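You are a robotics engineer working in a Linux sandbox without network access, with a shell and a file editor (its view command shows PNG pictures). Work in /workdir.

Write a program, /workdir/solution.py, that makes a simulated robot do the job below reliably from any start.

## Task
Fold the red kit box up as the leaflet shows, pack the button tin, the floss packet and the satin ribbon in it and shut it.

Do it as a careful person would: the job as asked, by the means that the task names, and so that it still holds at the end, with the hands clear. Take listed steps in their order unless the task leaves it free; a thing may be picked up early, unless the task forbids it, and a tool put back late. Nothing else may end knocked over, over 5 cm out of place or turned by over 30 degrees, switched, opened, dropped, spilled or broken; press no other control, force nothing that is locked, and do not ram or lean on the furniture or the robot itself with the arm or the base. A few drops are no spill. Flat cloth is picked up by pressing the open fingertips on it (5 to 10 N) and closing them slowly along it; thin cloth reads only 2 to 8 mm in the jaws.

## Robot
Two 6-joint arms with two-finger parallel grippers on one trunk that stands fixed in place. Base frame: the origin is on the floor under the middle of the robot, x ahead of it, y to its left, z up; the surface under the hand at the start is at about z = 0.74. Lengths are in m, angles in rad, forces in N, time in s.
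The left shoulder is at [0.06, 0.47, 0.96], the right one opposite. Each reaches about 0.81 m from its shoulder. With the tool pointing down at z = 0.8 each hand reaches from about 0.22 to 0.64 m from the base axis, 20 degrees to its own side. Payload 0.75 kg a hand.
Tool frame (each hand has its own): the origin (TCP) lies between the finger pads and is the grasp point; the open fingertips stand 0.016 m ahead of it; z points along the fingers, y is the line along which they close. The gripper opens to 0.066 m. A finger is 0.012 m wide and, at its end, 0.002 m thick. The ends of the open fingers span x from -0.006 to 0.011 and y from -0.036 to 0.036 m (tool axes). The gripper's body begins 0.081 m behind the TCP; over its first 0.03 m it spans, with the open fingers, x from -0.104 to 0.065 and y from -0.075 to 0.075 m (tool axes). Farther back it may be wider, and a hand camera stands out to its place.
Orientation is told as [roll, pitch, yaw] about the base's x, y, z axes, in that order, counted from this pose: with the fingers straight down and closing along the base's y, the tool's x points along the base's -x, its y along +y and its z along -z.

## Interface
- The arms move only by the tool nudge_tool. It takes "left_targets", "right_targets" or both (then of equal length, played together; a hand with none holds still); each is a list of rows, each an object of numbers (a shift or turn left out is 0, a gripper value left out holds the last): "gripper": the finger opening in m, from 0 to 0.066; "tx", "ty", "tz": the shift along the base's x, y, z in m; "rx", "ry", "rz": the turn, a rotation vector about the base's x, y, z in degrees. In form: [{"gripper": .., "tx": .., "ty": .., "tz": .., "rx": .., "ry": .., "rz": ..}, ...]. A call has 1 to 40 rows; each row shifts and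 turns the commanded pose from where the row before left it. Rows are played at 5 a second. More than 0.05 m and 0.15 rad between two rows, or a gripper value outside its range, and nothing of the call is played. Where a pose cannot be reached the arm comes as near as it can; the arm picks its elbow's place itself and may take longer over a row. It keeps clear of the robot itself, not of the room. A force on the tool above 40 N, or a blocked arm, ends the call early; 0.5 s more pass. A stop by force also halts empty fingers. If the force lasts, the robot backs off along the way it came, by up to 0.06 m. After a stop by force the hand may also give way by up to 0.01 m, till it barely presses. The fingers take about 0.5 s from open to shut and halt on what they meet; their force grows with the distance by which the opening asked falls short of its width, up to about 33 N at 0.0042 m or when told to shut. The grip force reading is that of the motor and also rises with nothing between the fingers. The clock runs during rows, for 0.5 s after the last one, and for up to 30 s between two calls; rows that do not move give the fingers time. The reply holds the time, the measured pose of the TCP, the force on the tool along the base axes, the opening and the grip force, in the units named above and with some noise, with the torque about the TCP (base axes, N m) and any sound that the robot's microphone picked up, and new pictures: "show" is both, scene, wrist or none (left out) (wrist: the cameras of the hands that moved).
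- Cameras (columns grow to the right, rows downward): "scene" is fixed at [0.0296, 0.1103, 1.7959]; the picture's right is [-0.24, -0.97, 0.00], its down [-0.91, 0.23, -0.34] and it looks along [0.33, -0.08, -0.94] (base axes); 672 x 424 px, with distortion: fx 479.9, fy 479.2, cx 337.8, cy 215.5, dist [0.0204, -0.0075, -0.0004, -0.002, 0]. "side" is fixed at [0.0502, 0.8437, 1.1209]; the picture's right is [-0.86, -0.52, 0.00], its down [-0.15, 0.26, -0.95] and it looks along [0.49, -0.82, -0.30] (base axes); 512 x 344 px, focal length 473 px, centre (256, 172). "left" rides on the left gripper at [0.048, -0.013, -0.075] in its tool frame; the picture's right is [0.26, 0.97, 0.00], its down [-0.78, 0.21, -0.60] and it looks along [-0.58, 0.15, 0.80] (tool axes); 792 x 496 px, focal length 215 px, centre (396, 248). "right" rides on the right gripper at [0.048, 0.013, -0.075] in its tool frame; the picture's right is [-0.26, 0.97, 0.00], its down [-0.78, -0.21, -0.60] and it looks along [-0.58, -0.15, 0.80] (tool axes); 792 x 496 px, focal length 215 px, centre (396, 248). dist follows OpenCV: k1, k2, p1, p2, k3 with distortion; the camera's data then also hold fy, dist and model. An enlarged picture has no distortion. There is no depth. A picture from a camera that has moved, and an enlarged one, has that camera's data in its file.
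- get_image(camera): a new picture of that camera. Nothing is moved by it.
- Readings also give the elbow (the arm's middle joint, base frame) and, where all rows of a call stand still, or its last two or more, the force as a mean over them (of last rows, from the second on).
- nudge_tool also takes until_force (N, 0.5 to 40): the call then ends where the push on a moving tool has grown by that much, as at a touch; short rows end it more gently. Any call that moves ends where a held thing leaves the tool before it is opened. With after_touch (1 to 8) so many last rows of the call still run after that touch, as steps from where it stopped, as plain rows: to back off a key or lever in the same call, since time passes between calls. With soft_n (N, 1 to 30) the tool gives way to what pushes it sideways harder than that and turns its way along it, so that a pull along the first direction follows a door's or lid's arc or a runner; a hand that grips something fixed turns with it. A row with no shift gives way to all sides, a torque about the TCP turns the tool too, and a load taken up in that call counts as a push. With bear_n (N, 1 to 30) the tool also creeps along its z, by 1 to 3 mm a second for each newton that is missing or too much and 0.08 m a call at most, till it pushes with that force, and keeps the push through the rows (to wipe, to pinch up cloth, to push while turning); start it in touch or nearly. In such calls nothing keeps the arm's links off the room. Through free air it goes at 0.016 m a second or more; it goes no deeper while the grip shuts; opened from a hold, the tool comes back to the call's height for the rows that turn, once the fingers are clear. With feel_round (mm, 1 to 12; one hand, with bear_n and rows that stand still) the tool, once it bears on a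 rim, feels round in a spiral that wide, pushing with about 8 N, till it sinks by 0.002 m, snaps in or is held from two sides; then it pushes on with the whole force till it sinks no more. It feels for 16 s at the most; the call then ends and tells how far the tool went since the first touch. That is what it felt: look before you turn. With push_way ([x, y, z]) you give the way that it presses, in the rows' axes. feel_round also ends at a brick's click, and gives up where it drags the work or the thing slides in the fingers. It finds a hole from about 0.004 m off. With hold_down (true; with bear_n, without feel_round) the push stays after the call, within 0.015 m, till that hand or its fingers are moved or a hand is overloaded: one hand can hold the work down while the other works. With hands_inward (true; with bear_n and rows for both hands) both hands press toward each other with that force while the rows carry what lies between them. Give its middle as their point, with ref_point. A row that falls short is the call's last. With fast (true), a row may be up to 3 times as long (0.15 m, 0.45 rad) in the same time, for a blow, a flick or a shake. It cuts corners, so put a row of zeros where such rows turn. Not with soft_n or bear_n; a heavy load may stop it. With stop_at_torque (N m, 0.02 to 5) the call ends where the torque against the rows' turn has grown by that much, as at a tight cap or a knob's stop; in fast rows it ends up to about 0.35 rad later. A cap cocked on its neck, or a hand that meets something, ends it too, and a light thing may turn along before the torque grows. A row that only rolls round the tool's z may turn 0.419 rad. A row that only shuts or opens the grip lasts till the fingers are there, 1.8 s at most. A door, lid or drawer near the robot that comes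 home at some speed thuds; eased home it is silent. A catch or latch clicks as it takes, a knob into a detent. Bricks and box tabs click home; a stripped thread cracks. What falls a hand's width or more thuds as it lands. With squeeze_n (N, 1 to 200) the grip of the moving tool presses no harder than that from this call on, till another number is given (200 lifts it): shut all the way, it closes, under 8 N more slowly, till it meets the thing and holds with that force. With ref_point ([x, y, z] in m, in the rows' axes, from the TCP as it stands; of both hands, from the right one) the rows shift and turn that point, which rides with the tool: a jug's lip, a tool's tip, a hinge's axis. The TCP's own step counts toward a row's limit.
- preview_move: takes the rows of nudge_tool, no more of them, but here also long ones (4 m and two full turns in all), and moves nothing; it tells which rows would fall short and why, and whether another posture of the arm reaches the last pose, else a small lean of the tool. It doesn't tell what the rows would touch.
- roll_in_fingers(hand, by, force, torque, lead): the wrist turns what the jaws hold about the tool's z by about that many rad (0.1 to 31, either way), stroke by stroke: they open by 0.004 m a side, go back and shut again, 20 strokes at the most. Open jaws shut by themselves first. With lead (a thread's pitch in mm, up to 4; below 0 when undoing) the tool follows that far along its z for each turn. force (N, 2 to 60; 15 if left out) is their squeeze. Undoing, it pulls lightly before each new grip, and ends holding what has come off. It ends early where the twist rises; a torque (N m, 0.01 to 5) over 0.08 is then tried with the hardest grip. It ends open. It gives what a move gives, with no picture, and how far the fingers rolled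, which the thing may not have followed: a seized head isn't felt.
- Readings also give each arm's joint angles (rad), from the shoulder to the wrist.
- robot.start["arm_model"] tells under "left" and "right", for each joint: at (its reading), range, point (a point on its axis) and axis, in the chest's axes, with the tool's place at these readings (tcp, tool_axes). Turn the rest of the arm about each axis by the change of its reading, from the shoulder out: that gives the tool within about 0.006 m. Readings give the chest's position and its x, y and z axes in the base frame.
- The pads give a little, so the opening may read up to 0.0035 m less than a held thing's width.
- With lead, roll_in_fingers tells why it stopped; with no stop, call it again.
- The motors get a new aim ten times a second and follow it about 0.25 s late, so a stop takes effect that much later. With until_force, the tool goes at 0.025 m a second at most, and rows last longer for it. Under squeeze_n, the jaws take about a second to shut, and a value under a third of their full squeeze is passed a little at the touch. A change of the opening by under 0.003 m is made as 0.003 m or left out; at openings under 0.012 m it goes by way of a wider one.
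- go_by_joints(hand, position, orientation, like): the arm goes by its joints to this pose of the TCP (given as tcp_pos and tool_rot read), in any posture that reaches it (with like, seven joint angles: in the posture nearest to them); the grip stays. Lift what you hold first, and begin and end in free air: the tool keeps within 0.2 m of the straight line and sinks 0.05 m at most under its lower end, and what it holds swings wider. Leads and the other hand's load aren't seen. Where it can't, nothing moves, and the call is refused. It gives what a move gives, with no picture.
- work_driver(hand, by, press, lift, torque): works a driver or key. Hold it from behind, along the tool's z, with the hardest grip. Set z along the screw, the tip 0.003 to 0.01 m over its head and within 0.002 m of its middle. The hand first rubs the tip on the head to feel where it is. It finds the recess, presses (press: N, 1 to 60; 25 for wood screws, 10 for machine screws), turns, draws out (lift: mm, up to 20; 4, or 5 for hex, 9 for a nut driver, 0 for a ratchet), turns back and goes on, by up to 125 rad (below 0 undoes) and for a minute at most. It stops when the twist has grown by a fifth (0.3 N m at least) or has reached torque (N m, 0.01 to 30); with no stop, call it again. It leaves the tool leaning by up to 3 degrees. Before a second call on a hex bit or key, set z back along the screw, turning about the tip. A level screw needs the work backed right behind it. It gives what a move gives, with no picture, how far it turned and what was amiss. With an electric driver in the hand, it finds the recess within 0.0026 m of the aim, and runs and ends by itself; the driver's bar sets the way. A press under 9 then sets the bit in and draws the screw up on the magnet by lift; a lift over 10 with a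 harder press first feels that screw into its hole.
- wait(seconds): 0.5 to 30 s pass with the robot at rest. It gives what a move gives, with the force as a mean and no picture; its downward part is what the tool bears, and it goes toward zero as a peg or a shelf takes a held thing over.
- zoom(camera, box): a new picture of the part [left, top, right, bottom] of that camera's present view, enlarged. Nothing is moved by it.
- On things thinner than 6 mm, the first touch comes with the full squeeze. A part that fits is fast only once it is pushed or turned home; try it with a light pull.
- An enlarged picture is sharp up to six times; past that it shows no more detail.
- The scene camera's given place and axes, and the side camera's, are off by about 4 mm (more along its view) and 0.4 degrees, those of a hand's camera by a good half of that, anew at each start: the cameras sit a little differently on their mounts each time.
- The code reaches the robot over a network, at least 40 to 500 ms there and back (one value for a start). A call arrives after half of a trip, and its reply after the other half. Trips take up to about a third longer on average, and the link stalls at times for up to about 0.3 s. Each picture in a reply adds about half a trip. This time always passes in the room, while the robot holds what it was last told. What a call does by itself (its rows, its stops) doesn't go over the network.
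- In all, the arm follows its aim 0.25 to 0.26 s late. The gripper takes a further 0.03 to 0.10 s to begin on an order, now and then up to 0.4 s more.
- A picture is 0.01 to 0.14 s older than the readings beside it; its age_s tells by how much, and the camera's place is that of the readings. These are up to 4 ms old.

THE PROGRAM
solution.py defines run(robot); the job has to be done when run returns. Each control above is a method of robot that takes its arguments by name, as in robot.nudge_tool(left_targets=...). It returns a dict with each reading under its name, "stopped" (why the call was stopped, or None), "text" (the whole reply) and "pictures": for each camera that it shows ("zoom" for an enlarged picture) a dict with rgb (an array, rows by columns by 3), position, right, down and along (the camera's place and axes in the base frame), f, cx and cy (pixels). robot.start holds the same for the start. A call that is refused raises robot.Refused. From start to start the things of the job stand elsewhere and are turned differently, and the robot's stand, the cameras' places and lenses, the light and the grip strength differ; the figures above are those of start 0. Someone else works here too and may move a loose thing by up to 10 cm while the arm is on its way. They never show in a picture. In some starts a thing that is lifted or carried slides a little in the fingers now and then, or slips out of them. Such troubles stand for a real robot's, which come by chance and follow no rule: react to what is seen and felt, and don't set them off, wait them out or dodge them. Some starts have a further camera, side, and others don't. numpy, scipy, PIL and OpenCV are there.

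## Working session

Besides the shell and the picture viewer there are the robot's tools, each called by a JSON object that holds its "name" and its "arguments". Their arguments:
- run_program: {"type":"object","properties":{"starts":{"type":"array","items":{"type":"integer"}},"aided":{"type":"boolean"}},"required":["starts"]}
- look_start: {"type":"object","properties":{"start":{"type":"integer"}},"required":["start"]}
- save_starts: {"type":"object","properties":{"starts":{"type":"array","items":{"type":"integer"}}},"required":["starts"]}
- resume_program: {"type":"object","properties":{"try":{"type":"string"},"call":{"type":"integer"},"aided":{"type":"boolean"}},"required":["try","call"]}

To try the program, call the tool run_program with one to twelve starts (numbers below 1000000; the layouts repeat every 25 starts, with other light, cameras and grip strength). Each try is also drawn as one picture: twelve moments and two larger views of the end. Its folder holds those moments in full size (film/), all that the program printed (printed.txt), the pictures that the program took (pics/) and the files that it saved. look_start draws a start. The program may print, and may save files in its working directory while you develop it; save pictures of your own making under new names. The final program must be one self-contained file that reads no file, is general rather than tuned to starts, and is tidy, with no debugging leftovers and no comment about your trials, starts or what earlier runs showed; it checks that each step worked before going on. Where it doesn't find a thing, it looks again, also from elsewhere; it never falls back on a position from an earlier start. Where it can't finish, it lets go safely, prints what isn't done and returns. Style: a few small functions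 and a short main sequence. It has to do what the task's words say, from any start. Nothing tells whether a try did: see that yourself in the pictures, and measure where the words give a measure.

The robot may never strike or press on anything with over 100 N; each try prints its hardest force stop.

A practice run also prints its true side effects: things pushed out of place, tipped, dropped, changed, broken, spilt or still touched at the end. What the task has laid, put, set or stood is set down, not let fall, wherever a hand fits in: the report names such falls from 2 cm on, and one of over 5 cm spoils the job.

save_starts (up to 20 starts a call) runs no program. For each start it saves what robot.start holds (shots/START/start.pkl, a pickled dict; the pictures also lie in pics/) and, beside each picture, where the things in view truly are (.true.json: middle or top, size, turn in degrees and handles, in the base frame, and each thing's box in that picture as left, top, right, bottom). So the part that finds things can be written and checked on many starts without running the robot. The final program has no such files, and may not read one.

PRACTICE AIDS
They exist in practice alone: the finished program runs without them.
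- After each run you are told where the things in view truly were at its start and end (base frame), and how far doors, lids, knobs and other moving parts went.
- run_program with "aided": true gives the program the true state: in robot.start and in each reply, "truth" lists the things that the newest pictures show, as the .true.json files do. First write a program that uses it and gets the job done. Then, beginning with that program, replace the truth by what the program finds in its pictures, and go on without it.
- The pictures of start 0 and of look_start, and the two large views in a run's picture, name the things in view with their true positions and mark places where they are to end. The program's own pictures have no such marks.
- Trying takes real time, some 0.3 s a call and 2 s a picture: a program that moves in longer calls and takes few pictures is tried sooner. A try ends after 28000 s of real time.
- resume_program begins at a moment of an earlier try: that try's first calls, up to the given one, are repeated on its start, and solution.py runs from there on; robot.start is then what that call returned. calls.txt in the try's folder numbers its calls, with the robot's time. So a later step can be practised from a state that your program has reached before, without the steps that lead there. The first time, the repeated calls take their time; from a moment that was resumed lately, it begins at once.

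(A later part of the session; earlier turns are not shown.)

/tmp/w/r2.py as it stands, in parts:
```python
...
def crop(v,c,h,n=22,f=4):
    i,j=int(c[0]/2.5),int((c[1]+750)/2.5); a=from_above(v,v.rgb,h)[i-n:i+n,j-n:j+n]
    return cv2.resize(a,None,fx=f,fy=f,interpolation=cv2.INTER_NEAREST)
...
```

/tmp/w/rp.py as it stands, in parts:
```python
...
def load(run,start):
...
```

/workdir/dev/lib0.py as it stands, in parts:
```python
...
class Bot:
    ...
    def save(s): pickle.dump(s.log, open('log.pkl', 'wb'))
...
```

{"name": "run_program", "arguments": {"starts": [176,179,181,182,183,184,177,185], "aided": true}}

```text
start 176: the program ran to its end; ended at 918 s after 338 calls; force stops 0; side effects: none; picture: runs/088_start176/film.png
truly, at the start (base frame, m): red kit box middle [0.461, 0.03, 0.741], turned -174.0 degrees; button tin middle [0.603, 0.357, 0.749], turned 53.0 degrees; red kit box inside top [0.461, 0.029, 0.742], turned -174.0 degrees; floss packet middle [0.401, 0.294, 0.749], turned -65.0 degrees; satin ribbon middle [0.402, -0.429, 0.749], turned -56.0 degrees; red kit box right back ear middle [0.367, -0.09, 0.741], turned to 0.0 degrees (shut 90.0, open 0.0); red kit box inner wall middle [0.444, 0.196, 0.741], turned to -0.0 degrees (shut 90.0, open 0.0); red kit box right lid wing middle [0.387, -0.2, 0.741], turned to 0.0 degrees (shut 90.0, open 0.0); red kit box right front ear middle [0.343, 0.13, 0.741], turned to -0.0 degrees (shut 90.0, open 0.0); red kit box wall top middle [0.447, 0.169, 0.741], turned to -0.0 degrees (shut 90.0, open 0.0); red kit box front wall middle [0.45, 0.14, 0.741], turned to -0.0 degrees (shut 90.0, open 0.0); red kit box right side middle [0.355, 0.019, 0.741], turned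 to -0.0 degrees (shut 90.0, open 0.0); red kit box back wall middle [0.473, -0.08, 0.741], turned to -0.0 degrees (shut 90.0, open 0.0); red kit box lid middle [0.484, -0.186, 0.741], turned to 0.0 degrees (shut 90.0, open 0.0); red kit box left front ear middle [0.556, 0.152, 0.741], turned to -0.0 degrees (shut 90.0, open 0.0); red kit box lid flap middle [0.495, -0.289, 0.741], turned to 0.0 degrees (shut 90.0, open 0.0)
truly, at the end (base frame, m): red kit box middle [0.388, 0.025, 0.741], turned -175.0 degrees; button tin middle [0.603, 0.357, 0.749], turned 53.0 degrees; red kit box inside top [0.388, 0.024, 0.742], turned -175.0 degrees; floss packet middle [0.46, 0.395, 0.749], turned 2.0 degrees; satin ribbon middle [0.402, -0.429, 0.749], turned -56.0 degrees; red kit box lid flap middle [0.414, -0.294, 0.741], turned to 0.0 degrees (shut 90.0, open 0.0); red kit box right lid wing middle [0.308, -0.204, 0.741], turned to 0.1 degrees (shut 90.0, open 0.0); red kit box inner wall middle [0.378, 0.145, 0.792], turned to 39.7 degrees (shut 90.0, open 0.0); red kit box wall top middle [0.377, 0.156, 0.767], turned to 51.0 degrees (shut 90.0, open 0.0); red kit box lid middle [0.405, -0.192, 0.741], turned to 0.0 degrees (shut 90.0, open 0.0); red kit box right front ear middle [0.318, 0.108, 0.775], turned to 79.0 degrees (shut 90.0, open 0.0); red kit box front wall middle [0.379, 0.133, 0.753], turned to 26.9 degrees (shut 90.0, open 0.0); red kit box left front ear middle [0.441, 0.117, 0.774], turned to 80.2 degrees (shut 90.0, open 0.0); red kit box right back ear middle [0.305, -0.092, 0.764], turned to -5.0 degrees (shut 90.0, open 0.0); red kit box left lid wing middle [0.503, -0.188, 0.741], turned to 0.1 degrees (shut 90.0, open 0.0)
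truly, parts that move: red kit box right back ear turns from 90 (shut) to 0 (open) degrees: 0 at the start, -19.5 to 0 on the way, -5 at the end; red kit box inner wall turns from 90 (shut) to 0 (open) degrees: -0 at the start, -0.1 to 74.6 on the way, 39.7 at the end; red kit box right lid wing turns from 90 (shut) to 0 (open) degrees: 0 at the start, 0 to 0.1 on the way, 0.1 at the end; red kit box right front ear turns from 90 (shut) to 0 (open) degrees: -0 at the start, -19.6 to 133.9 on the way, 79 at the end; red kit box wall top turns from 90 (shut) to 0 (open) degrees: -0 at the start, -0 to 92.3 on the way, 51 at the end; red kit box front wall turns from 90 (shut) to 0 (open) degrees: -0 at the start, -0 to 93.4 on the way, 26.9 at the end; red kit box right side turns from 90 (shut) to 0 (open) degrees: -0 at the start, -0 to 146.1 on the way, 69.5 at the end; red kit box back wall turns from 90 (shut) to 0 (open) degrees: -0 at the start, -0 to 0.2 on the way, -0 at the end

start 179: the program ran to its end; ended at 644 s after 261 calls; force stops 0; side effects: none; picture: runs/088_start179/film.png
truly, at the start (base frame, m): red kit box middle [0.46, 0.158, 0.741], turned 160.0 degrees; button tin middle [0.624, 0.293, 0.75], turned 162.0 degrees; red kit box inside top [0.46, 0.156, 0.742], turned 160.0 degrees; floss packet middle [0.367, 0.383, 0.749], turned 165.0 degrees; satin ribbon middle [0.441, -0.322, 0.749], turned 167.0 degrees; red kit box inner wall middle [0.518, 0.314, 0.741], turned to 0.0 degrees (shut 90.0, open 0.0); red kit box right front ear middle [0.399, 0.299, 0.741], turned to -0.0 degrees (shut 90.0, open 0.0); red kit box wall top middle [0.508, 0.288, 0.741], turned to 0.0 degrees (shut 90.0, open 0.0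); red kit box front wall middle [0.499, 0.261, 0.741], turned to -0.0 degrees (shut 90.0, open 0.0); red kit box right lid wing middle [0.291, -0.016, 0.741], turned to 0.0 degrees (shut 90.0, open 0.0); red kit box lid middle [0.384, -0.047, 0.741], turned to 0.0 degrees (shut 90.0, open 0.0); red kit box right side middle [0.36, 0.195, 0.741], turned to -0.0 degrees (shut 90.0, open 0.0); red kit box lid flap middle [0.348, -0.143, 0.741], turned to 0.0 degrees (shut 90.0, open 0.0); red kit box left front ear middle [0.599, 0.225, 0.741], turned to 0.0 degrees (shut 90.0, open 0.0); red kit box right back ear middle [0.322, 0.092, 0.741], turned to 0.0 degrees (shut 90.0, open 0.0); red kit box back wall middle [0.421, 0.054, 0.741], turned to -0.0 degrees (shut 90.0, open 0.0)
truly, at the end (base frame, m): red kit box middle [0.399, -0.022, 0.741], turned 178.0 degrees; button tin middle [0.569, 0.312, 0.749], turned 175.0 degrees; red kit box inside top [0.399, -0.023, 0.742], turned 178.0 degrees; floss packet middle [0.349, 0.388, 0.749], turned 154.0 degrees; satin ribbon middle [0.45, -0.429, 0.749], turned 167.0 degrees; red kit box right back ear middle [0.309, -0.128, 0.767], turned to -12.4 degrees (shut 90.0, open 0.0); red kit box wall top middle [0.401, 0.061, 0.793], turned to 90.0 degrees (shut 90.0, open 0.0); red kit box back wall middle [0.396, -0.132, 0.741], turned to -0.0 degrees (shut 90.0, open 0.0); red kit box front wall middle [0.402, 0.063, 0.767], turned to 89.5 degrees (shut 90.0, open 0.0); red kit box inner wall middle [0.401, 0.058, 0.767], turned to 89.2 degrees (shut 90.0, open 0.0); red kit box left front ear middle [0.453, 0.059, 0.767], turned to 89.6 degrees (shut 90.0, open 0.0); red kit box right front ear middle [0.349, 0.062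, 0.767], turned to 89.6 degrees (shut 90.0, open 0.0); red kit box right lid wing middle [0.295, -0.24, 0.741], turned to 0.1 degrees (shut 90.0, open 0.0); red kit box lid middle [0.393, -0.239, 0.741], turned to 0.0 degrees (shut 90.0, open 0.0); red kit box right side middle [0.318, -0.019, 0.767], turned to 89.4 degrees (shut 90.0, open 0.0); red kit box left back ear middle [0.477, -0.134, 0.767], turned to -0.7 degrees (shut 90.0, open 0.0)
truly, parts that move: red kit box inner wall turns from 90 (shut) to 0 (open) degrees: 0 at the start, 0 to 124.4 on the way, 89.2 at the end; red kit box right front ear turns from 90 (shut) to 0 (open) degrees: -0 at the start, -27.7 to 133.3 on the way, 89.6 at the end; red kit box wall top turns from 90 (shut) to 0 (open) degrees: 0 at the start, -0.1 to 91.2 on the way, 90 at the end; red kit box front wall turns from 90 (shut) to 0 (open) degrees: -0 at the start, -0 to 93.5 on the way, 89.5 at the end; red kit box right lid wing turns from 90 (shut) to 0 (open) degrees: 0 at the start, 0 to 0.1 on the way, 0.1 at the end; red kit box lid turns from 90 (shut) to 0 (open) degrees: 0 at the start, 0 to 0.2 on the way, 0 at the end; red kit box right side turns from 90 (shut) to 0 (open) degrees: -0 at the start, -0 to 149.6 on the way, 89.4 at the end; red kit box lid flap turns from 90 (shut) to 0 (open) degrees: 0 at the start, 0 to 0.1 on the way, 0.1 at the end

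start 181: the program ran to its end; ended at 577 s after 217 calls; force stops 0; side effects: none; picture: runs/088_start181/film.png
truly, at the start (base frame, m): red kit box middle [0.443, -0.066, 0.741], turned 5.0 degrees; button tin middle [0.654, 0.322, 0.749], turned 73.0 degrees; red kit box inside top [0.442, -0.065, 0.742], turned 5.0 degrees; floss packet middle [0.349, 0.343, 0.749], turned 29.0 degrees; satin ribbon middle [0.47, -0.402, 0.749], turned 156.0 degrees; red kit box left front ear middle [0.346, -0.187, 0.741], turned to -0.0 degrees (shut 90.0, open 0.0); red kit box left side middle [0.336, -0.075, 0.741], turned to -0.0 degrees (shut 90.0, open 0.0); red kit box front wall middle [0.452, -0.177, 0.741], turned to -0.0 degrees (shut 90.0, open 0.0); red kit box wall top middle [0.454, -0.205, 0.741], turned to -0.0 degrees (shut 90.0, open 0.0); red kit box left lid wing middle [0.326, 0.146, 0.741], turned to 0.0 degrees (shut 90.0, open 0.0); red kit box inner wall middle [0.457, -0.233, 0.741], turned to -0.0 degrees (shut 90.0, open 0.0); red kit box left back ear middle [0.327, 0.034, 0.741], turned to 0.0 degrees (shut 90.0, open 0.0); red kit box lid middle [0.424, 0.151, 0.741], turned to 0.0 degrees (shut 90.0, open 0.0); red kit box back wall middle [0.433, 0.044, 0.741], turned to -0.0 degrees (shut 90.0, open 0.0); red kit box lid flap middle [0.416, 0.253, 0.741], turned to 0.0 degrees (shut 90.0, open 0.0); red kit box right front ear middle [0.558, -0.168, 0.741], turned to -0.0 degrees (shut 90.0, open 0.0)
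truly, at the end (base frame, m): red kit box middle [0.392, 0.025, 0.741], turned 3.0 degrees; button tin middle [0.654, 0.322, 0.749], turned 73.0 degrees; red kit box inside top [0.392, 0.026, 0.742], turned 3.0 degrees; floss packet middle [0.444, 0.437, 0.749], turned 1.0 degrees; satin ribbon middle [0.47, -0.402, 0.749], turned 156.0 degrees; red kit box left back ear middle [0.3, 0.13, 0.767], turned to -12.6 degrees (shut 90.0, open 0.0); red kit box wall top middle [0.395, -0.058, 0.793], turned to 95.4 degrees (shut 90.0, open 0.0); red kit box front wall middle [0.395, -0.06, 0.767], turned to 89.5 degrees (shut 90.0, open 0.0); red kit box back wall middle [0.387, 0.135, 0.741], turned to -0.1 degrees (shut 90.0, open 0.0); red kit box inner wall middle [0.395, -0.055, 0.767], turned to 83.8 degrees (shut 90.0, open 0.0); red kit box left front ear middle [0.344, -0.06, 0.767], turned to 89.6 degrees (shut 90.0, open 0.0); red kit box right front ear middle [0.447, -0.055, 0.767], turned to 89.6 degrees (shut 90.0, open 0.0); red kit box left lid wing middle [0.284, 0.241, 0.741], turned to 0.1 degrees (shut 90.0, open 0.0); red kit box lid middle [0.382, 0.242, 0.741], turned to 0.1 degrees (shut 90.0, open 0.0); red kit box right back ear middle [0.468, 0.138, 0.767], turned to -0.6 degrees (shut 90.0, open 0.0); red kit box left side middle [0.311, 0.021, 0.767], turned to 89.7 degrees (shut 90.0, open 0.0)
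truly, parts that move: red kit box left front ear turns from 90 (shut) to 0 (open) degrees: -0 at the start, -27.7 to 133.4 on the way, 89.6 at the end; red kit box left side turns from 90 (shut) to 0 (open) degrees: -0 at the start, -0 to 149.5 on the way, 89.7 at the end; red kit box front wall turns from 90 (shut) to 0 (open) degrees: -0 at the start, -0 to 93 on the way, 89.5 at the end; red kit box wall top turns from 90 (shut) to 0 (open) degrees: -0 at the start, -0 to 100 on the way, 95.4 at the end; red kit box left lid wing turns from 90 (shut) to 0 (open) degrees: 0 at the start, 0 to 0.1 on the way, 0.1 at the end; red kit box inner wall turns from 90 (shut) to 0 (open) degrees: -0 at the start, -0.1 to 92 on the way, 83.8 at the end; red kit box left back ear turns from 90 (shut) to 0 (open) degrees: 0 at the start, -27.7 to 0 on the way, -12.6 at the end; red kit box lid turns from 90 (shut) to 0 (open) degrees: 0 at the start, -0.6 to 0.2 on the way, 0.1 at the end

start 182: the program ran to its end; ended at 486 s after 176 calls; force stops 0; side effects: none; picture: runs/088_start182/film.png
truly, at the start (base frame, m): red kit box middle [0.459, 0.079, 0.741], turned -176.0 degrees; button tin middle [0.623, 0.314, 0.749], turned -178.0 degrees; red kit box inside top [0.459, 0.078, 0.742], turned -176.0 degrees; floss packet middle [0.489, 0.352, 0.749], turned -9.0 degrees; satin ribbon middle [0.565, -0.452, 0.749], turned 145.0 degrees; red kit box right front ear middle [0.344, 0.182, 0.741], turned to -0.0 degrees (shut 90.0, open 0.0); red kit box wall top middle [0.448, 0.218, 0.741], turned to -0.0 degrees (shut 90.0, open 0.0); red kit box inner wall middle [0.446, 0.246, 0.741], turned to -0.0 degrees (shut 90.0, open 0.0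); red kit box front wall middle [0.45, 0.19, 0.741], turned to -0.0 degrees (shut 90.0, open 0.0); red kit box right back ear middle [0.361, -0.038, 0.741], turned to 0.0 degrees (shut 90.0, open 0.0); red kit box right side middle [0.352, 0.071, 0.741], turned to -0.0 degrees (shut 90.0, open 0.0); red kit box right lid wing middle [0.378, -0.149, 0.741], turned to 0.0 degrees (shut 90.0, open 0.0); red kit box back wall middle [0.467, -0.031, 0.741], turned to -0.0 degrees (shut 90.0, open 0.0); red kit box lid middle [0.475, -0.138, 0.741], turned to 0.0 degrees (shut 90.0, open 0.0); red kit box left front ear middle [0.556, 0.199, 0.741], turned to -0.0 degrees (shut 90.0, open 0.0); red kit box left side middle [0.565, 0.088, 0.741], turned to -0.0 degrees (shut 90.0, open 0.0)
truly, at the end (base frame, m): red kit box middle [0.404, -0.022, 0.741], turned 179.0 degrees; button tin middle [0.623, 0.314, 0.749], turned -178.0 degrees; red kit box inside top [0.404, -0.023, 0.742], turned 179.0 degrees; floss packet middle [0.489, 0.352, 0.749], turned -9.0 degrees; satin ribbon middle [0.565, -0.452, 0.749], turned 145.0 degrees; red kit box right back ear middle [0.315, -0.13, 0.767], turned to -12.5 degrees (shut 90.0, open 0.0); red kit box wall top middle [0.405, 0.061, 0.793], turned to 93.6 degrees (shut 90.0, open 0.0); red kit box front wall middle [0.405, 0.063, 0.767], turned to 89.5 degrees (shut 90.0, open 0.0); red kit box back wall middle [0.402, -0.133, 0.741], turned to -0.1 degrees (shut 90.0, open 0.0); red kit box inner wall middle [0.405, 0.058, 0.767], turned to 85.6 degrees (shut 90.0, open 0.0); red kit box right front ear middle [0.353, 0.061, 0.767], turned to 89.6 degrees (shut 90.0, open 0.0); red kit box left front ear middle [0.457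, 0.06, 0.767], turned to 89.6 degrees (shut 90.0, open 0.0); red kit box right lid wing middle [0.302, -0.242, 0.741], turned to 0.1 degrees (shut 90.0, open 0.0); red kit box lid middle [0.4, -0.239, 0.741], turned to 0.1 degrees (shut 90.0, open 0.0); red kit box right side middle [0.322, -0.021, 0.767], turned to 89.5 degrees (shut 90.0, open 0.0); red kit box left back ear middle [0.483, -0.133, 0.767], turned to -0.8 degrees (shut 90.0, open 0.0)
truly, parts that move: red kit box right front ear turns from 90 (shut) to 0 (open) degrees: -0 at the start, -27.7 to 135.4 on the way, 89.6 at the end; red kit box wall top turns from 90 (shut) to 0 (open) degrees: -0 at the start, -0 to 99.6 on the way, 93.6 at the end; red kit box inner wall turns from 90 (shut) to 0 (open) degrees: -0 at the start, -0.1 to 101.1 on the way, 85.6 at the end; red kit box front wall turns from 90 (shut) to 0 (open) degrees: -0 at the start, -0 to 93.8 on the way, 89.5 at the end; red kit box right back ear turns from 90 (shut) to 0 (open) degrees: 0 at the start, -27.7 to 0 on the way, -12.5 at the end; red kit box right side turns from 90 (shut) to 0 (open) degrees: -0 at the start, -0 to 149.3 on the way, 89.5 at the end; red kit box right lid wing turns from 90 (shut) to 0 (open) degrees: 0 at the start, 0 to 0.1 on the way, 0.1 at the end; red kit box back wall turns from 90 (shut) to 0 (open) degrees: -0 at the start, -0.4 to 0.4 on the way, -0.1 at the end

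start 183: the program ran to its end; ended at 562 s after 203 calls; force stops 0; side effects: none; picture: runs/088_start183/film.png
truly, at the start (base frame, m): red kit box middle [0.357, 0.119, 0.741], turned -40.0 degrees; button tin middle [0.32, 0.353, 0.749], turned 16.0 degrees; red kit box inside top [0.358, 0.12, 0.742], turned -40.0 degrees; floss packet middle [0.385, 0.513, 0.749], turned -75.0 degrees; satin ribbon middle [0.573, -0.22, 0.749], turned 169.0 degrees; red kit box front wall middle [0.286, 0.034, 0.741], turned to -0.0 degrees (shut 90.0, open 0.0); red kit box wall top middle [0.268, 0.013, 0.741], turned to -0.0 degrees (shut 90.0, open 0.0); red kit box inner wall middle [0.25, -0.009, 0.741], turned to -0.0 degrees (shut 90.0, open 0.0); red kit box right front ear middle [0.367, -0.035, 0.741], turned to -0.0 degrees (shut 90.0, open 0.0); red kit box left front ear middle [0.204, 0.102, 0.741], turned to -0.0 degrees (shut 90.0, open 0.0); red kit box left lid wing middle [0.424, 0.352, 0.741], turned to 0.0 degrees (shut 90.0, open 0.0); red kit box right side middle [0.439, 0.05, 0.741], turned to -0.0 degrees (shut 90.0, open 0.0); red kit box left side middle [0.275, 0.188, 0.741], turned to -0.0 degrees (shut 90.0, open 0.0); red kit box lid flap middle [0.563, 0.364, 0.741], turned to 0.0 degrees (shut 90.0, open 0.0); red kit box lid middle [0.497, 0.286, 0.741], turned to 0.0 degrees (shut 90.0, open 0.0); red kit box left back ear middle [0.346, 0.272, 0.741], turned to 0.0 degrees (shut 90.0, open 0.0)
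truly, at the end (base frame, m): red kit box middle [0.398, 0.022, 0.741], turned 0.0 degrees; button tin middle [0.48, 0.458, 0.749], turned -2.0 degrees; red kit box inside top [0.398, 0.023, 0.742], turned 0.0 degrees; floss packet middle [0.385, 0.513, 0.749], turned -75.0 degrees; satin ribbon middle [0.573, -0.22, 0.749], turned 169.0 degrees; red kit box left back ear middle [0.311, 0.131, 0.767], turned to -9.4 degrees (shut 90.0, open 0.0); red kit box wall top middle [0.398, -0.061, 0.793], turned to 90.5 degrees (shut 90.0, open 0.0); red kit box front wall middle [0.398, -0.063, 0.767], turned to 89.5 degrees (shut 90.0, open 0.0); red kit box back wall middle [0.397, 0.132, 0.741], turned to -0.0 degrees (shut 90.0, open 0.0); red kit box inner wall middle [0.398, -0.058, 0.767], turned to 88.7 degrees (shut 90.0, open 0.0); red kit box right front ear middle [0.45, -0.06, 0.767], turned to 89.6 degrees (shut 90.0, open 0.0); red kit box left front ear middle [0.346, -0.061, 0.767], turned to 89.6 degrees (shut 90.0, open 0.0); red kit box left lid wing middle [0.299, 0.243, 0.741], turned to 0.1 degrees (shut 90.0, open 0.0); red kit box lid middle [0.397, 0.239, 0.741], turned to 0.0 degrees (shut 90.0, open 0.0); red kit box left side middle [0.316, 0.021, 0.767], turned to 89.4 degrees (shut 90.0, open 0.0); red kit box right back ear middle [0.479, 0.132, 0.767], turned to -0.6 degrees (shut 90.0, open 0.0)
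truly, parts that move: red kit box front wall turns from 90 (shut) to 0 (open) degrees: -0 at the start, -0 to 94.5 on the way, 89.5 at the end; red kit box wall top turns from 90 (shut) to 0 (open) degrees: -0 at the start, -0 to 91.7 on the way, 90.5 at the end; red kit box inner wall turns from 90 (shut) to 0 (open) degrees: -0 at the start, -0 to 124.5 on the way, 88.7 at the end; red kit box right front ear turns from 90 (shut) to 0 (open) degrees: -0 at the start, -8.9 to 131.3 on the way, 89.6 at the end; red kit box left front ear turns from 90 (shut) to 0 (open) degrees: -0 at the start, -23.1 to 131.7 on the way, 89.6 at the end; red kit box left lid wing turns from 90 (shut) to 0 (open) degrees: 0 at the start, 0 to 0.1 on the way, 0.1 at the end; red kit box right side turns from 90 (shut) to 0 (open) degrees: -0 at the start, -0 to 142 on the way, 89.4 at the end; red kit box left side turns from 90 (shut) to 0 (open) degrees: -0 at the start, -0 to 147.3 on the way, 89.4 at the end

start 184: the program ran to its end; ended at 610 s after 219 calls; force stops 0; side effects: none; picture: runs/088_start184/film.png
truly, at the start (base frame, m): red kit box middle [0.436, -0.056, 0.741], turned 11.0 degrees; button tin middle [0.652, 0.386, 0.749], turned 138.0 degrees; red kit box inside top [0.435, -0.055, 0.742], turned 11.0 degrees; floss packet middle [0.439, 0.378, 0.749], turned 170.0 degrees; satin ribbon middle [0.473, -0.321, 0.749], turned -15.0 degrees; red kit box lid middle [0.396, 0.158, 0.741], turned to 0.0 degrees (shut 90.0, open 0.0); red kit box lid flap middle [0.377, 0.259, 0.741], turned to 0.0 degrees (shut 90.0, open 0.0); red kit box left lid wing middle [0.298, 0.144, 0.741], turned to 0.0 degrees (shut 90.0, open 0.0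); red kit box right lid wing middle [0.491, 0.18, 0.741], turned to 0.0 degrees (shut 90.0, open 0.0); red kit box left side middle [0.33, -0.075, 0.741], turned to 0.0 degrees (shut 90.0, open 0.0); red kit box left front ear middle [0.351, -0.185, 0.741], turned to -0.0 degrees (shut 90.0, open 0.0); red kit box back wall middle [0.415, 0.053, 0.741], turned to -0.0 degrees (shut 90.0, open 0.0); red kit box left back ear middle [0.31, 0.033, 0.741], turned to 0.0 degrees (shut 90.0, open 0.0); red kit box front wall middle [0.456, -0.165, 0.741], turned to -0.0 degrees (shut 90.0, open 0.0); red kit box wall top middle [0.461, -0.193, 0.741], turned to -0.0 degrees (shut 90.0, open 0.0); red kit box right back ear middle [0.52, 0.072, 0.741], turned to 0.0 degrees (shut 90.0, open 0.0)
truly, at the end (base frame, m): red kit box middle [0.399, 0.034, 0.741], turned 0.0 degrees; button tin middle [0.652, 0.386, 0.749], turned 138.0 degrees; red kit box inside top [0.399, 0.035, 0.742], turned 0.0 degrees; floss packet middle [0.457, 0.43, 0.749], turned 179.0 degrees; satin ribbon middle [0.473, -0.321, 0.749], turned -15.0 degrees; red kit box left back ear middle [0.311, 0.143, 0.767], turned to -12.0 degrees (shut 90.0, open 0.0); red kit box wall top middle [0.4, -0.049, 0.793], turned to 90.5 degrees (shut 90.0, open 0.0); red kit box back wall middle [0.398, 0.145, 0.741], turned to -0.1 degrees (shut 90.0, open 0.0); red kit box front wall middle [0.4, -0.051, 0.767], turned to 89.5 degrees (shut 90.0, open 0.0); red kit box inner wall middle [0.4, -0.046, 0.767], turned to 88.7 degrees (shut 90.0, open 0.0); red kit box left front ear middle [0.348, -0.049, 0.767], turned to 89.6 degrees (shut 90.0, open 0.0); red kit box right front ear middle [0.452, -0.048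, 0.767], turned to 89.6 degrees (shut 90.0, open 0.0); red kit box left lid wing middle [0.299, 0.255, 0.741], turned to 0.1 degrees (shut 90.0, open 0.0); red kit box lid middle [0.397, 0.252, 0.741], turned to 0.1 degrees (shut 90.0, open 0.0); red kit box left side middle [0.318, 0.033, 0.767], turned to 89.4 degrees (shut 90.0, open 0.0); red kit box right back ear middle [0.48, 0.145, 0.767], turned to -0.8 degrees (shut 90.0, open 0.0)
truly, parts that move: red kit box lid turns from 90 (shut) to 0 (open) degrees: 0 at the start, -0.2 to 0.1 on the way, 0.1 at the end; red kit box lid flap turns from 90 (shut) to 0 (open) degrees: 0 at the start, 0 to 0 on the way, 0 at the end; red kit box left lid wing turns from 90 (shut) to 0 (open) degrees: 0 at the start, 0 to 0.1 on the way, 0.1 at the end; red kit box right lid wing turns from 90 (shut) to 0 (open) degrees: 0 at the start, 0 to 0.1 on the way, 0.1 at the end; red kit box left side turns from 90 (shut) to 0 (open) degrees: 0 at the start, 0 to 148.7 on the way, 89.4 at the end; red kit box left front ear turns from 90 (shut) to 0 (open) degrees: -0 at the start, -27.1 to 132.9 on the way, 89.6 at the end; red kit box back wall turns from 90 (shut) to 0 (open) degrees: -0 at the start, -0.2 to 0.2 on the way, -0.1 at the end; red kit box left back ear turns from 90 (shut) to 0 (open) degrees: 0 at the start, -27.1 to 0 on the way, -12 at the end

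start 177: the program ran to its end; ended at 596 s after 206 calls; force stops 0; side effects: none; picture: runs/088_start177/film.png
truly, at the start (base frame, m): red kit box middle [0.369, 0.084, 0.741], turned 161.0 degrees; button tin middle [0.514, 0.343, 0.749], turned -37.0 degrees; red kit box inside top [0.369, 0.083, 0.742], turned 161.0 degrees; floss packet middle [0.376, 0.35, 0.749], turned -64.0 degrees; satin ribbon middle [0.601, -0.417, 0.749], turned -30.0 degrees; red kit box back wall middle [0.333, -0.02, 0.741], turned to -0.0 degrees (shut 90.0, open 0.0); red kit box lid middle [0.298, -0.121, 0.741], turned to -0.0 degrees (shut 90.0, open 0.0); red kit box left back ear middle [0.434, -0.054, 0.741], turned to 0.0 degrees (shut 90.0, open 0.0); red kit box left lid wing middle [0.389, -0.157, 0.741], turned to 0.0 degrees (shut 90.0, open 0.0); red kit box right back ear middle [0.232, 0.016, 0.741], turned to 0.0 degrees (shut 90.0, open 0.0); red kit box right lid wing middle [0.204, -0.093, 0.741], turned to 0.0 degrees (shut 90.0, open 0.0); red kit box left side middle [0.47, 0.049, 0.741], turned to -0.0 degrees (shut 90.0, open 0.0); red kit box lid flap middle [0.264, -0.218, 0.741], turned to 0.0 degrees (shut 90.0, open 0.0); red kit box right side middle [0.268, 0.12, 0.741], turned to -0.0 degrees (shut 90.0, open 0.0); red kit box inner wall middle [0.424, 0.242, 0.741], turned to -0.0 degrees (shut 90.0, open 0.0); red kit box wall top middle [0.415, 0.216, 0.741], turned to -0.0 degrees (shut 90.0, open 0.0)
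truly, at the end (base frame, m): red kit box middle [0.402, -0.032, 0.741], turned 178.0 degrees; button tin middle [0.514, 0.343, 0.749], turned -37.0 degrees; red kit box inside top [0.401, -0.034, 0.742], turned 178.0 degrees; floss packet middle [0.376, 0.35, 0.749], turned -64.0 degrees; satin ribbon middle [0.601, -0.417, 0.749], turned -30.0 degrees; red kit box right back ear middle [0.31, -0.138, 0.767], turned to -12.5 degrees (shut 90.0, open 0.0); red kit box wall top middle [0.405, 0.05, 0.793], turned to 90.3 degrees (shut 90.0, open 0.0); red kit box back wall middle [0.397, -0.143, 0.741], turned to -0.0 degrees (shut 90.0, open 0.0); red kit box front wall middle [0.405, 0.052, 0.767], turned to 89.5 degrees (shut 90.0, open 0.0); red kit box inner wall middle [0.405, 0.047, 0.767], turned to 88.9 degrees (shut 90.0, open 0.0); red kit box right front ear middle [0.353, 0.052, 0.767], turned to 89.6 degrees (shut 90.0, open 0.0); red kit box left front ear middle [0.457, 0.048, 0.767], turned to 89.6 degrees (shut 90.0, open 0.0); red kit box right lid wing middle [0.295, -0.25, 0.741], turned to 0.1 degrees (shut 90.0, open 0.0); red kit box lid middle [0.393, -0.25, 0.741], turned to 0.0 degrees (shut 90.0, open 0.0); red kit box right side middle [0.32, -0.029, 0.767], turned to 89.4 degrees (shut 90.0, open 0.0); red kit box left back ear middle [0.479, -0.146, 0.767], turned to -0.9 degrees (shut 90.0, open 0.0)
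truly, parts that move: red kit box back wall turns from 90 (shut) to 0 (open) degrees: -0 at the start, -0.4 to -0 on the way, -0 at the end; red kit box lid turns from 90 (shut) to 0 (open) degrees: -0 at the start, -0 to 0.2 on the way, 0 at the end; red kit box left back ear turns from 90 (shut) to 0 (open) degrees: 0 at the start, -8.6 to 0 on the way, -0.9 at the end; red kit box left lid wing turns from 90 (shut) to 0 (open) degrees: 0 at the start, 0 to 0.1 on the way, 0.1 at the end; red kit box right back ear turns from 90 (shut) to 0 (open) degrees: 0 at the start, -27.7 to 0.1 on the way, -12.5 at the end; red kit box right lid wing turns from 90 (shut) to 0 (open) degrees: 0 at the start, 0 to 0.1 on the way, 0.1 at the end; red kit box left side turns from 90 (shut) to 0 (open) degrees: -0 at the start, -0 to 141.9 on the way, 89.4 at the end; red kit box lid flap turns from 90 (shut) to 0 (open) degrees: 0 at the start, 0 to 0 on the way, 0 at the end

start 185: the program ran to its end; ended at 570 s after 217 calls; force stops 0; side effects: none; picture: runs/088_start185/film.png
truly, at the start (base frame, m): red kit box middle [0.483, 0.046, 0.741], turned -174.0 degrees; button tin middle [0.685, 0.218, 0.749], turned -99.0 degrees; red kit box inside top [0.483, 0.044, 0.742], turned -174.0 degrees; floss packet middle [0.6, 0.322, 0.749], turned -133.0 degrees; satin ribbon middle [0.487, -0.374, 0.749], turned -15.0 degrees; red kit box right back ear middle [0.389, -0.076, 0.741], turned to 0.0 degrees (shut 90.0, open 0.0); red kit box right lid wing middle [0.41, -0.186, 0.741], turned to 0.0 degrees (shut 90.0, open 0.0); red kit box right side middle [0.376, 0.034, 0.741], turned to -0.0 degrees (shut 90.0, open 0.0); red kit box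 back wall middle [0.495, -0.064, 0.741], turned to -0.0 degrees (shut 90.0, open 0.0); red kit box lid middle [0.507, -0.171, 0.741], turned to 0.0 degrees (shut 90.0, open 0.0); red kit box lid flap middle [0.519, -0.273, 0.741], turned to 0.0 degrees (shut 90.0, open 0.0); red kit box left lid wing middle [0.605, -0.163, 0.741], turned to 0.0 degrees (shut 90.0, open 0.0); red kit box right front ear middle [0.364, 0.144, 0.741], turned to -0.0 degrees (shut 90.0, open 0.0); red kit box left back ear middle [0.601, -0.052, 0.741], turned to 0.0 degrees (shut 90.0, open 0.0); red kit box front wall middle [0.47, 0.156, 0.741], turned to -0.0 degrees (shut 90.0, open 0.0); red kit box left side middle [0.589, 0.058, 0.741], turned to -0.0 degrees (shut 90.0, open 0.0)
truly, at the end (base frame, m): red kit box middle [0.403, -0.014, 0.741], turned -180.0 degrees; button tin middle [0.685, 0.218, 0.749], turned -99.0 degrees; red kit box inside top [0.403, -0.016, 0.742], turned -180.0 degrees; floss packet middle [0.6, 0.322, 0.749], turned -133.0 degrees; satin ribbon middle [0.324, -0.458, 0.749], turned -15.0 degrees; red kit box right back ear middle [0.317, -0.124, 0.767], turned to -10.3 degrees (shut 90.0, open 0.0); red kit box wall top middle [0.403, 0.068, 0.793], turned to 93.3 degrees (shut 90.0, open 0.0); red kit box front wall middle [0.403, 0.07, 0.767], turned to 89.5 degrees (shut 90.0, open 0.0); red kit box inner wall middle [0.403, 0.065, 0.767], turned to 85.9 degrees (shut 90.0, open 0.0); red kit box back wall middle [0.403, -0.125, 0.741], turned to -0.3 degrees (shut 90.0, open 0.0); red kit box right front ear middle [0.351, 0.068, 0.767], turned to 89.6 degrees (shut 90.0, open 0.0); red kit box left front ear middle [0.455, 0.068, 0.767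], turned to 89.6 degrees (shut 90.0, open 0.0); red kit box right lid wing middle [0.305, -0.236, 0.741], turned to 0.1 degrees (shut 90.0, open 0.0); red kit box lid middle [0.403, -0.232, 0.741], turned to 0.2 degrees (shut 90.0, open 0.0); red kit box right side middle [0.322, -0.015, 0.767], turned to 89.5 degrees (shut 90.0, open 0.0); red kit box left back ear middle [0.485, -0.124, 0.767], turned to -1.0 degrees (shut 90.0, open 0.0)
truly, parts that move: red kit box right back ear turns from 90 (shut) to 0 (open) degrees: 0 at the start, -24.3 to 0 on the way, -10.3 at the end; red kit box right lid wing turns from 90 (shut) to 0 (open) degrees: 0 at the start, 0 to 0.1 on the way, 0.1 at the end; red kit box right side turns from 90 (shut) to 0 (open) degrees: -0 at the start, -0 to 147.8 on the way, 89.5 at the end; red kit box back wall turns from 90 (shut) to 0 (open) degrees: -0 at the start, -0.4 to 0.2 on the way, -0.3 at the end; red kit box lid turns from 90 (shut) to 0 (open) degrees: 0 at the start, -0.2 to 0.2 on the way, 0.2 at the end; red kit box lid flap turns from 90 (shut) to 0 (open) degrees: 0 at the start, 0 to 0.1 on the way, 0.1 at the end; red kit box left lid wing turns from 90 (shut) to 0 (open) degrees: 0 at the start, 0 to 0.1 on the way, 0.1 at the end; red kit box right front ear turns from 90 (shut) to 0 (open) degrees: -0 at the start, -24.4 to 131.5 on the way, 89.6 at the end
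```

```bash
cd /workdir; for d in runs/088_*; do echo "--- $d"; grep -v '^$' $d/printed.txt | sed -n '/== front/,$p' | cut -c1-170; done
```

```text
--- runs/088_start176
== front #165 t=441
  roll ok=True z39 F[-4.6  3.6  7.6] w10 front=89 rim=88 inner=162 fs=89 ns=89 ffe=90 nfe=90
  #193 F front 36/45 inner -0/85 (391,-25,1.0) ERR [  0.3 -50.5] -2.2 a=0.14 
Trouble: the box isn't where it should be
  #201 F front 23/45 inner 25/85 (391,-23,2.5) ERR [ -0.4 -49.4] -0.3 a=0.45 
  roll ok=True z22 F[-8.8 11.1  1. ] w10 front=34 rim=51 inner=91 fs=75 ns=81 ffe=78 nfe=79
  #232 F front -1/34 inner 45/91 (389,-21,3.0) ERR [  1.1 -49.6] -0.4 a=0.51 
  roll ok=True z23 F[-8.3 10.5  1. ] w10 front=31 rim=51 inner=91 fs=72 ns=82 ffe=79 nfe=79
  #262 F front 9/31 inner 29/91 (390,-22,3.2) ERR [  1.1 -51.4] -0.3 a=0.51 
  roll ok=True z23 F[-9.1 11.   1.4] w11 front=27 rim=51 inner=91 fs=74 ns=83 ffe=80 nfe=79
  #292 F front 9/27 (385,-25,4.2) ERR [  2.3 -55.5] -0.9 a=0.30 
Trouble: the box isn't where it should be
  #300 F (385,-22,4.1) ERR [  1.9 -52.4] -0.9 a=0.00 
  #305 F (380,41,4.8) ERR [-3.4 11.2] -0.2 a=0.03 
Trouble: the box isn't where it should be
  #313 F (380,36,4.7) ERR [-3.3  6. ] -0.3 a=0.07 
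  #318 F (379,41,5.0) ERR [-3.6 11.1] 0.0 a=0.04 
Trouble: the box isn't where it should be
  #326 F (380,36,4.9) ERR [-3.1  5.7] -0.1 a=0.07 
  #331 F (379,42,3.8) ERR [-3.8 12.2] -1.2 a=0.03 
Trouble: the box isn't where it should be
GAVE UP lock
END (383,30,5.1) front=27 rim=51 inner=91 fs=74 ffe=80 ns=70 nfe=79 nbe=-5 t=918
--- runs/088_start177
== front #154 t=441
  roll ok=False z56 F[-9.1  7.3 21.6] w12 front=92 rim=54 inner=88 fs=85 ns=85 ffe=115 nfe=114
Trouble: row 1 (row 1: the arm is stretched; short by 0.0 m and 0.052 rad)
  #172 F front 52/52 inner 57/56    
  #182 !! stopped in row 14 (left hand): the held thing left the tool; the commanded pose is now the measured one  follow<roll_over<roll_over
  #183 !! stopped in row 1 (left hand): the held thing left the tool; the commanded pose is now the measured one  despite_slip<__exit__<roll_over
  roll ok=True z25 F[-9.3 12.6  0.6] w9 front=90 rim=52 inner=175 fs=88 ns=88 ffe=90 nfe=90
  #197 !!  click, click grip<seat_tabs<lock_front_wall
  #206 F front 88/90    
== lock #206 t=596
--- runs/088_start179
== front #212 t=502
  roll ok=False z56 F[-10.4   9.5  21.8] w11 front=92 rim=51 inner=91 fs=85 ns=85 ffe=105 nfe=105
Trouble: row 1 (row 1: the arm can't take that pose from this posture; short by 0.0 m and 0.052 rad)
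  #230 F front 50/51 inner 58/56    
  roll ok=True z32 F[-12.1  12.1   9.7] w15 front=90 rim=43 inner=158 fs=87 ns=88 ffe=91 nfe=90
  #252 !!  click, click grip<seat_tabs<lock_front_wall
  #261 F front 89/90    
== lock #261 t=644
--- runs/088_start181
== front #169 t=438
  roll ok=False z57 F[-10.5  10.6  24. ] w12 front=92 rim=50 inner=89 fs=84 ns=84 ffe=106 nfe=105
Trouble: injected
  #186 F front 55/51 inner 72/70    
  roll ok=True z29 F[-9.9 11.4  7.4] w14 front=90 rim=100 inner=161 fs=90 ns=90 ffe=90 nfe=90
  #199 !!  click, click pinch_hem<lock_front_wall<steps
  #217 F front 89/90    
== lock #217 t=577
--- runs/088_start182
== front #134 t=364
  roll ok=False z57 F[-8.   6.6 22.6] w10 front=92 rim=48 inner=93 fs=86 ns=86 ffe=108 nfe=108
  #145 F front 45/43 inner 76/75    
  roll ok=True z28 F[-9.  11.1  4. ] w14 front=90 rim=100 inner=162 fs=90 ns=90 ffe=90 nfe=90
  #164 !!  click, click grip<seat_tabs<lock_front_wall
  #176 F front 88/90    
== lock #176 t=486
--- runs/088_start183
== front #155 t=415
  roll ok=False z57 F[-9.4  7.  22.1] w11 front=93 rim=38 inner=87 fs=83 ns=83 ffe=112 nfe=112
Trouble: injected
  #172 F front 52/52 inner 46/46    
  roll ok=True z35 F[-5.7  7.4 13.4] w19 front=90 rim=33 inner=146 fs=86 ns=86 ffe=91 nfe=91
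  #194 !!  click, click grip<seat_tabs<lock_front_wall
  #203 F front 89/90    
== lock #203 t=561
--- runs/088_start184
== front #162 t=436
  roll ok=False z50 F[-5.1  3.4 15.2] w10 front=89 rim=23 inner=123 fs=84 ns=88 ffe=89 nfe=90
Trouble: injected
Trouble: row 1 (row 1: the arm can't take that pose from this posture; short by 0.0 m and 0.07 rad)
  #180 F front 54/52 inner 71/70    
  #188 F (392,33,0.6)   
  roll ok=True z36 F[-10.1  10.4  11.4] w17 front=90 rim=31 inner=150 fs=86 ns=87 ffe=90 nfe=90
  #210 !!  click, click grip<seat_tabs<lock_front_wall
  #219 F front 89/90    
== lock #219 t=610
--- runs/088_start185
== front #175 t=448
  roll ok=False z56 F[ 0.7 -4.1 22.5] w10 front=92 rim=43 inner=94 fs=85 ns=85 ffe=109 nfe=108
  #186 F front 44/42 inner 73/73    
  roll ok=True z30 F[-9.2 10.9  7.1] w13 front=90 rim=92 inner=164 fs=90 ns=90 ffe=91 nfe=90
  #204 !!  click, click seat_tabs<lock_front_wall<steps
  #217 F front 88/90    
== lock #217 t=570
```

```bash
cd /workdir; cat > /tmp/w/calls.py <<'E'
import pickle,glob,sys,numpy as np
d=glob.glob(f'/workdir/runs/{sys.argv[1]}')[0]; a,b=int(sys.argv[2]),int(sys.argv[3])
snaps,looks,calls=pickle.load(open(d+'/dev.pkl','rb'))
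f=lambda v,s=1:'['+' '.join(f'{s*x:.0f}' for x in v)+']'
for n,name,kw,r in calls:
    if a<=n<=b:
        if 'left_wrist_force' in r and name!='get_image':
            print(n,name[:5],' '.join(f'{x[0]}{len(v)}' for x,v in kw.items() if 'targets' in x),'| L',f(r['left_tcp_pos'],1000),f(r['left_wrist_force']),f"w{1000*r['left_gripper_width']:.0f}",'| R',f(r['right_tcp_pos'],1000),f(r['right_wrist_force']),f"w{1000*r['right_gripper_width']:.0f}",r.get('heard') or '',(r['stopped'] or '')[:60])
        else:
            t=[x for x in r.get('truth') or [] if x['name']=='red kit box']
            print(n,name,kw,t and (t[0]['centre'],t[0]['yaw'],t[0]['tilt']))
E
python3 /tmp/w/calls.py 088_start176 150 194; grep -v '^$' runs/088_start176/printed.txt | sed -n '/== ears/,/== front/p'; ls runs/088_start176/pics | grep png | tr '\n' ' '
```

```text
150 nudge l19 | L [414 161 783] [2 -2 2] w40 | R [401 57 758] [-1 -6 26] w0  
151 get_image {'camera': 'left'} ([0.402, -0.03, 0.741], 179.0, 0)
152 nudge l8 | L [414 165 779] [-0 0 3] w40 | R [401 57 757] [-2 -6 27] w0  
153 nudge l17 | L [411 139 766] [-9 20 9] w43 | R [401 57 757] [-2 -8 28] w0  
154 nudge l5 | L [411 139 767] [1 13 4] w43 | R [401 57 757] [-1 -8 27] w0  
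155 nudge l19 | L [416 165 781] [3 -2 2] w40 | R [401 57 758] [-2 -6 26] w0  
156 get_image {'camera': 'left'} ([0.402, -0.03, 0.741], 179.0, 0)
157 nudge r7 | L [416 165 781] [2 -1 3] w40 | R [401 56 777] [7 9 -5] w0  
158 nudge r12 | L [416 165 781] [1 -1 3] w40 | R [402 -100 772] [-0 -0 3] w0  
159 nudge r7 | L [416 165 781] [2 -2 3] w40 | R [404 -100 758] [-3 -6 27] w0  
160 nudge l14 | L [436 192 758] [-6 2 4] w0 | R [404 -99 758] [-3 -6 27] w0  
161 nudge l21 | L [431 55 852] [-6 6 4] w0 | R [403 -99 758] [-3 -5 26] w0  
162 wait  | L [431 55 852] [-6 6 2] w0 | R [403 -99 758] [-2 -5 26] w0  
163 nudge l14 | L [436 150 806] [2 -1 3] w0 | R [403 -99 758] [-3 -4 27] w0  
164 nudge l20 | L [408 142 886] [6 -2 -3] w66 | R [403 -99 758] [-2 -5 26] w0  
165 get_image {'camera': 'left'} ([0.402, -0.029, 0.741], 179.0, 0)
166 get_image {'camera': 'scene'} ([0.402, -0.029, 0.741], 179.0, 0)
167 nudge r7 | L [408 142 886] [6 -3 -3] w66 | R [402 -100 777] [5 3 -5] w0  
168 nudge r11 | L [408 142 886] [6 -3 -2] w66 | R [400 -101 774] [-1 -1 2] w0  
169 nudge r7 | L [408 142 886] [5 -3 -2] w66 | R [399 -102 758] [-5 -11 30] w0  
170 nudge l22 | L [461 152 783] [-6 2 3] w0 | R [400 -102 758] [-5 -9 28] w0  
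171 nudge l40 | L [451 35 822] [-10 14 11] w41 | R [400 -101 758] [-6 -7 27] w0  
172 nudge l14 | L [447 33 800] [-4 4 8] w10 | R [400 -101 757] [-4 -7 27] w0  
173 get_image {'camera': 'left'} ([0.402, -0.028, 0.741], 179.0, 0)
174 nudge l5 | L [441 23 787] [-8 7 6] w23 | R [400 -100 758] [-4 -6 26] w0  
175 nudge l17 | L [437 32 780] [-8 6 2] w0 | R [399 -99 758] [-3 -4 26] w0  
176 nudge r7 | L [444 41 779] [-5 6 2] w0 | R [399 -98 777] [6 4 -5] w0  
177 nudge r6 | L [444 41 779] [-4 6 2] w0 | R [397 -158 828] [6 4 -3] w0  
178 nudge r37 | L [444 41 779] [-4 5 2] w0 | R [334 -164 843] [1 1 3] w0  
179 nudge r17 | L [444 41 779] [-4 5 2] w0 | R [342 55 814] [-4 -10 2] w0  
180 nudge r3 | L [444 41 779] [-5 4 2] w0 | R [331 36 762] [-1 2 3] w0  
181 nudge l2 | L [443 42 778] [-6 6 2] w12 | R [331 36 762] [-0 1 2] w0  
182 nudge l2 | L [442 42 777] [-10 10 1] w0 | R [331 36 762] [1 0 2] w0  
183 nudge r3 | L [442 42 777] [-10 10 2] w0 | R [334 36 764] [-0 -1 -4] w0  
184 nudge l2 | L [443 42 777] [0 -2 1] w12 | R [334 37 764] [0 3 -4] w0  
185 nudge l2 | L [443 43 776] [-8 8 2] w0 | R [334 37 764] [1 3 -4] w0  
186 nudge r3 | L [443 43 776] [-7 9 2] w0 | R [330 34 758] [-1 -1 4] w0  
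187 nudge l2 | L [443 42 777] [-7 6 2] w12 | R [330 34 758] [-2 -4 4] w0  
188 nudge l2 | L [442 42 777] [-9 9 2] w0 | R [330 34 758] [-3 -5 4] w0  
189 nudge l2 | L [444 40 777] [2 -2 0] w30 | R [330 34 758] [-2 -6 5] w0  
190 nudge r20 | L [444 40 777] [2 -2 1] w30 | R [335 -166 843] [3 6 -4] w0  
191 nudge l2 | L [443 42 777] [-6 7 2] w66 | R [335 -166 843] [2 7 -3] w0  
192 nudge l22 | L [409 140 885] [6 -5 -2] w66 | R [335 -166 843] [3 6 -3] w0  
193 get_image {'camera': 'left'} ([0.396, 0.021, 0.741], -178.0, 0)
194 nudge l2 | L [409 140 885] [7 -5 -2] w66 | R [335 -166 843] [3 6 -3] w0  
== ears #132 t=344
  #141 F (395,-25,-0.8)   
  #144 F front -0/0    
  #151 F inner 2/2    
  #156 F inner 26/24    
  #165 F front 41/40    
== front #165 t=441
000_left.png 000_right.png 000_scene.png 000_side.png 004_scene.png 006_left.png 009_left.png 011_left.png 014_left.png 017_left.png 021_right.png 024_right.png 026_right.png 029_right.png 032_right.png 034_scene.png 035_scene.png 036_scene.png 039_scene.png 041_left.png 045_left.png 049_left.png 053_left.png 057_right.png 062_scene.png 065_left.png 068_left.png 073_left.png 078_left.png 089_left.png 091_scene.png 095_left.png 102_left.png 109_left.png 110_scene.png 119_left.png 120_scene.png 124_left.png 130_left.png 138_left.png 139_scene.png 144_left.png 152_left.png 154_left.png 161_left.png 162_scene.png 171_left.png 172_scene.png 174_left.png 182_left.png 187_left.png 198_left.png 199_scene.png 207_left.png 228_left.png 237_left.png 238_scene.png 249_left.png 270_left.png 281_left.png 303_left.png 314_left.png 335_left.png 343_left.png 346_scene.png 348_left.png 356_left.png 359_scene.png 361_left.png 369_left.png 372_scene.png 374_left.png 381_scene.png 
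```

```bash
cd /workdir; grep -n "get_image" runs/088_start176/calls.txt | sed -n '30,50p'; head -c 600 runs/088_start176/calls.txt; ls runs/088_start176/film; ls -la runs/088_start176/pics/17* runs/088_start176/pics/19*
```

```text
87:87 205.8 s get_image
88:88 206.4 s get_image
96:96 230.0 s get_image
97:97 230.4 s get_image
101:101 238.3 s get_image
106:106 252.9 s get_image
112:112 274.1 s get_image
113:113 274.8 s get_image
118:118 284.2 s get_image
124:124 316.0 s get_image
126:126 318.2 s get_image
132:132 344.6 s get_image
133:133 345.5 s get_image
141:141 369.1 s get_image
142:142 369.5 s get_image
144:144 372.3 s get_image
151:151 394.1 s get_image
156:156 407.5 s get_image
165:165 440.9 s get_image
166:166 441.6 s get_image
173:173 467.4 s get_image
1 2.6 s nudge_tool
2 5.7 s nudge_tool
3 5.9 s get_image
4 10.4 s nudge_tool
5 10.6 s get_image
6 15.1 s nudge_tool
7 15.2 s get_image
8 18.6 s nudge_tool
9 18.7 s get_image
10 23.3 s nudge_tool
11 23.4 s get_image
12 28.3 s nudge_tool
13 28.4 s get_image
14 33.5 s nudge_tool
15 36.7 s nudge_tool
16 36.8 s get_image
17 41.6 s nudge_tool
18 41.8 s get_image
19 45.5 s nudge_tool
20 45.6 s get_image
21 50.5 s nudge_tool
22 50.7 s get_image
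23 55.6 s nudge_tool
24 55.7 s get_image
25 60.2 s nudge_tool
26 60.6 s get_image
27 61.0 s get_image
28 61.3 s get_image
29 63.9 s nudge_tool
30 65.2 s nudge_t00_0s.png
01_33s.png
02_75s.png
03_122s.png
04_185s.png
05_256s.png
06_370s.png
07_492s.png
08_610s.png
09_720s.png
10_871s.png
11_918s.png
-rw-r--r-- 1 agent agent    199 Jan  1  1970 runs/088_start176/pics/171_left.json
-rw-r--r-- 1 agent agent 508450 Jan  1  1970 runs/088_start176/pics/171_left.png
-rw-r--r-- 1 agent agent    275 Jan  1  1970 runs/088_start176/pics/172_scene.json
-rw-r--r-- 1 agent agent 353694 Jan  1  1970 runs/088_start176/pics/172_scene.png
-rw-r--r-- 1 agent agent    201 Jan  1  1970 runs/088_start176/pics/174_left.json
-rw-r--r-- 1 agent agent 508950 Jan  1  1970 runs/088_start176/pics/174_left.png
-rw-r--r-- 1 agent agent    198 Jan  1  1970 runs/088_start176/pics/198_left.json
-rw-r--r-- 1 agent agent 505767 Jan  1  1970 runs/088_start176/pics/198_left.png
-rw-r--r-- 1 agent agent    275 Jan  1  1970 runs/088_start176/pics/199_scene.json
-rw-r--r-- 1 agent agent 353289 Jan  1  1970 runs/088_start176/pics/199_scene.png
```

```bash
cd /workdir; python3 -c "
from PIL import Image
a=Image.open('runs/088_start176/pics/207_left.png'); b=Image.open('runs/088_start176/film/07_492s.png'); print(a.size,b.size)
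a=a.crop((246,120,546,420)).resize((750,750),Image.LANCZOS)
W=Image.new('RGB',(750+b.size[0],max(750,b.size[1]))); W.paste(a,(0,0)); W.paste(b,(750,0)); W.save('/tmp/w/v.png')"; grep -n "^17[3-9]\|^18[0-9]" runs/088_start176/calls.txt | head -20
```

```text
(792, 496) (640, 400)
173:173 467.4 s get_image
174:174 469.4 s nudge_tool
175:175 473.7 s nudge_tool
176:176 475.8 s nudge_tool
177:177 477.6 s nudge_tool
178:178 485.7 s nudge_tool
179:179 489.8 s nudge_tool
180:180 491.1 s nudge_tool
181:181 492.3 s nudge_tool
182:182 493.6 s nudge_tool
183:183 494.9 s nudge_tool
184:184 496.3 s nudge_tool
185:185 497.4 s nudge_tool
186:186 498.8 s nudge_tool
187:187 500.0 s nudge_tool
188:188 501.3 s nudge_tool
189:189 502.6 s nudge_tool
```

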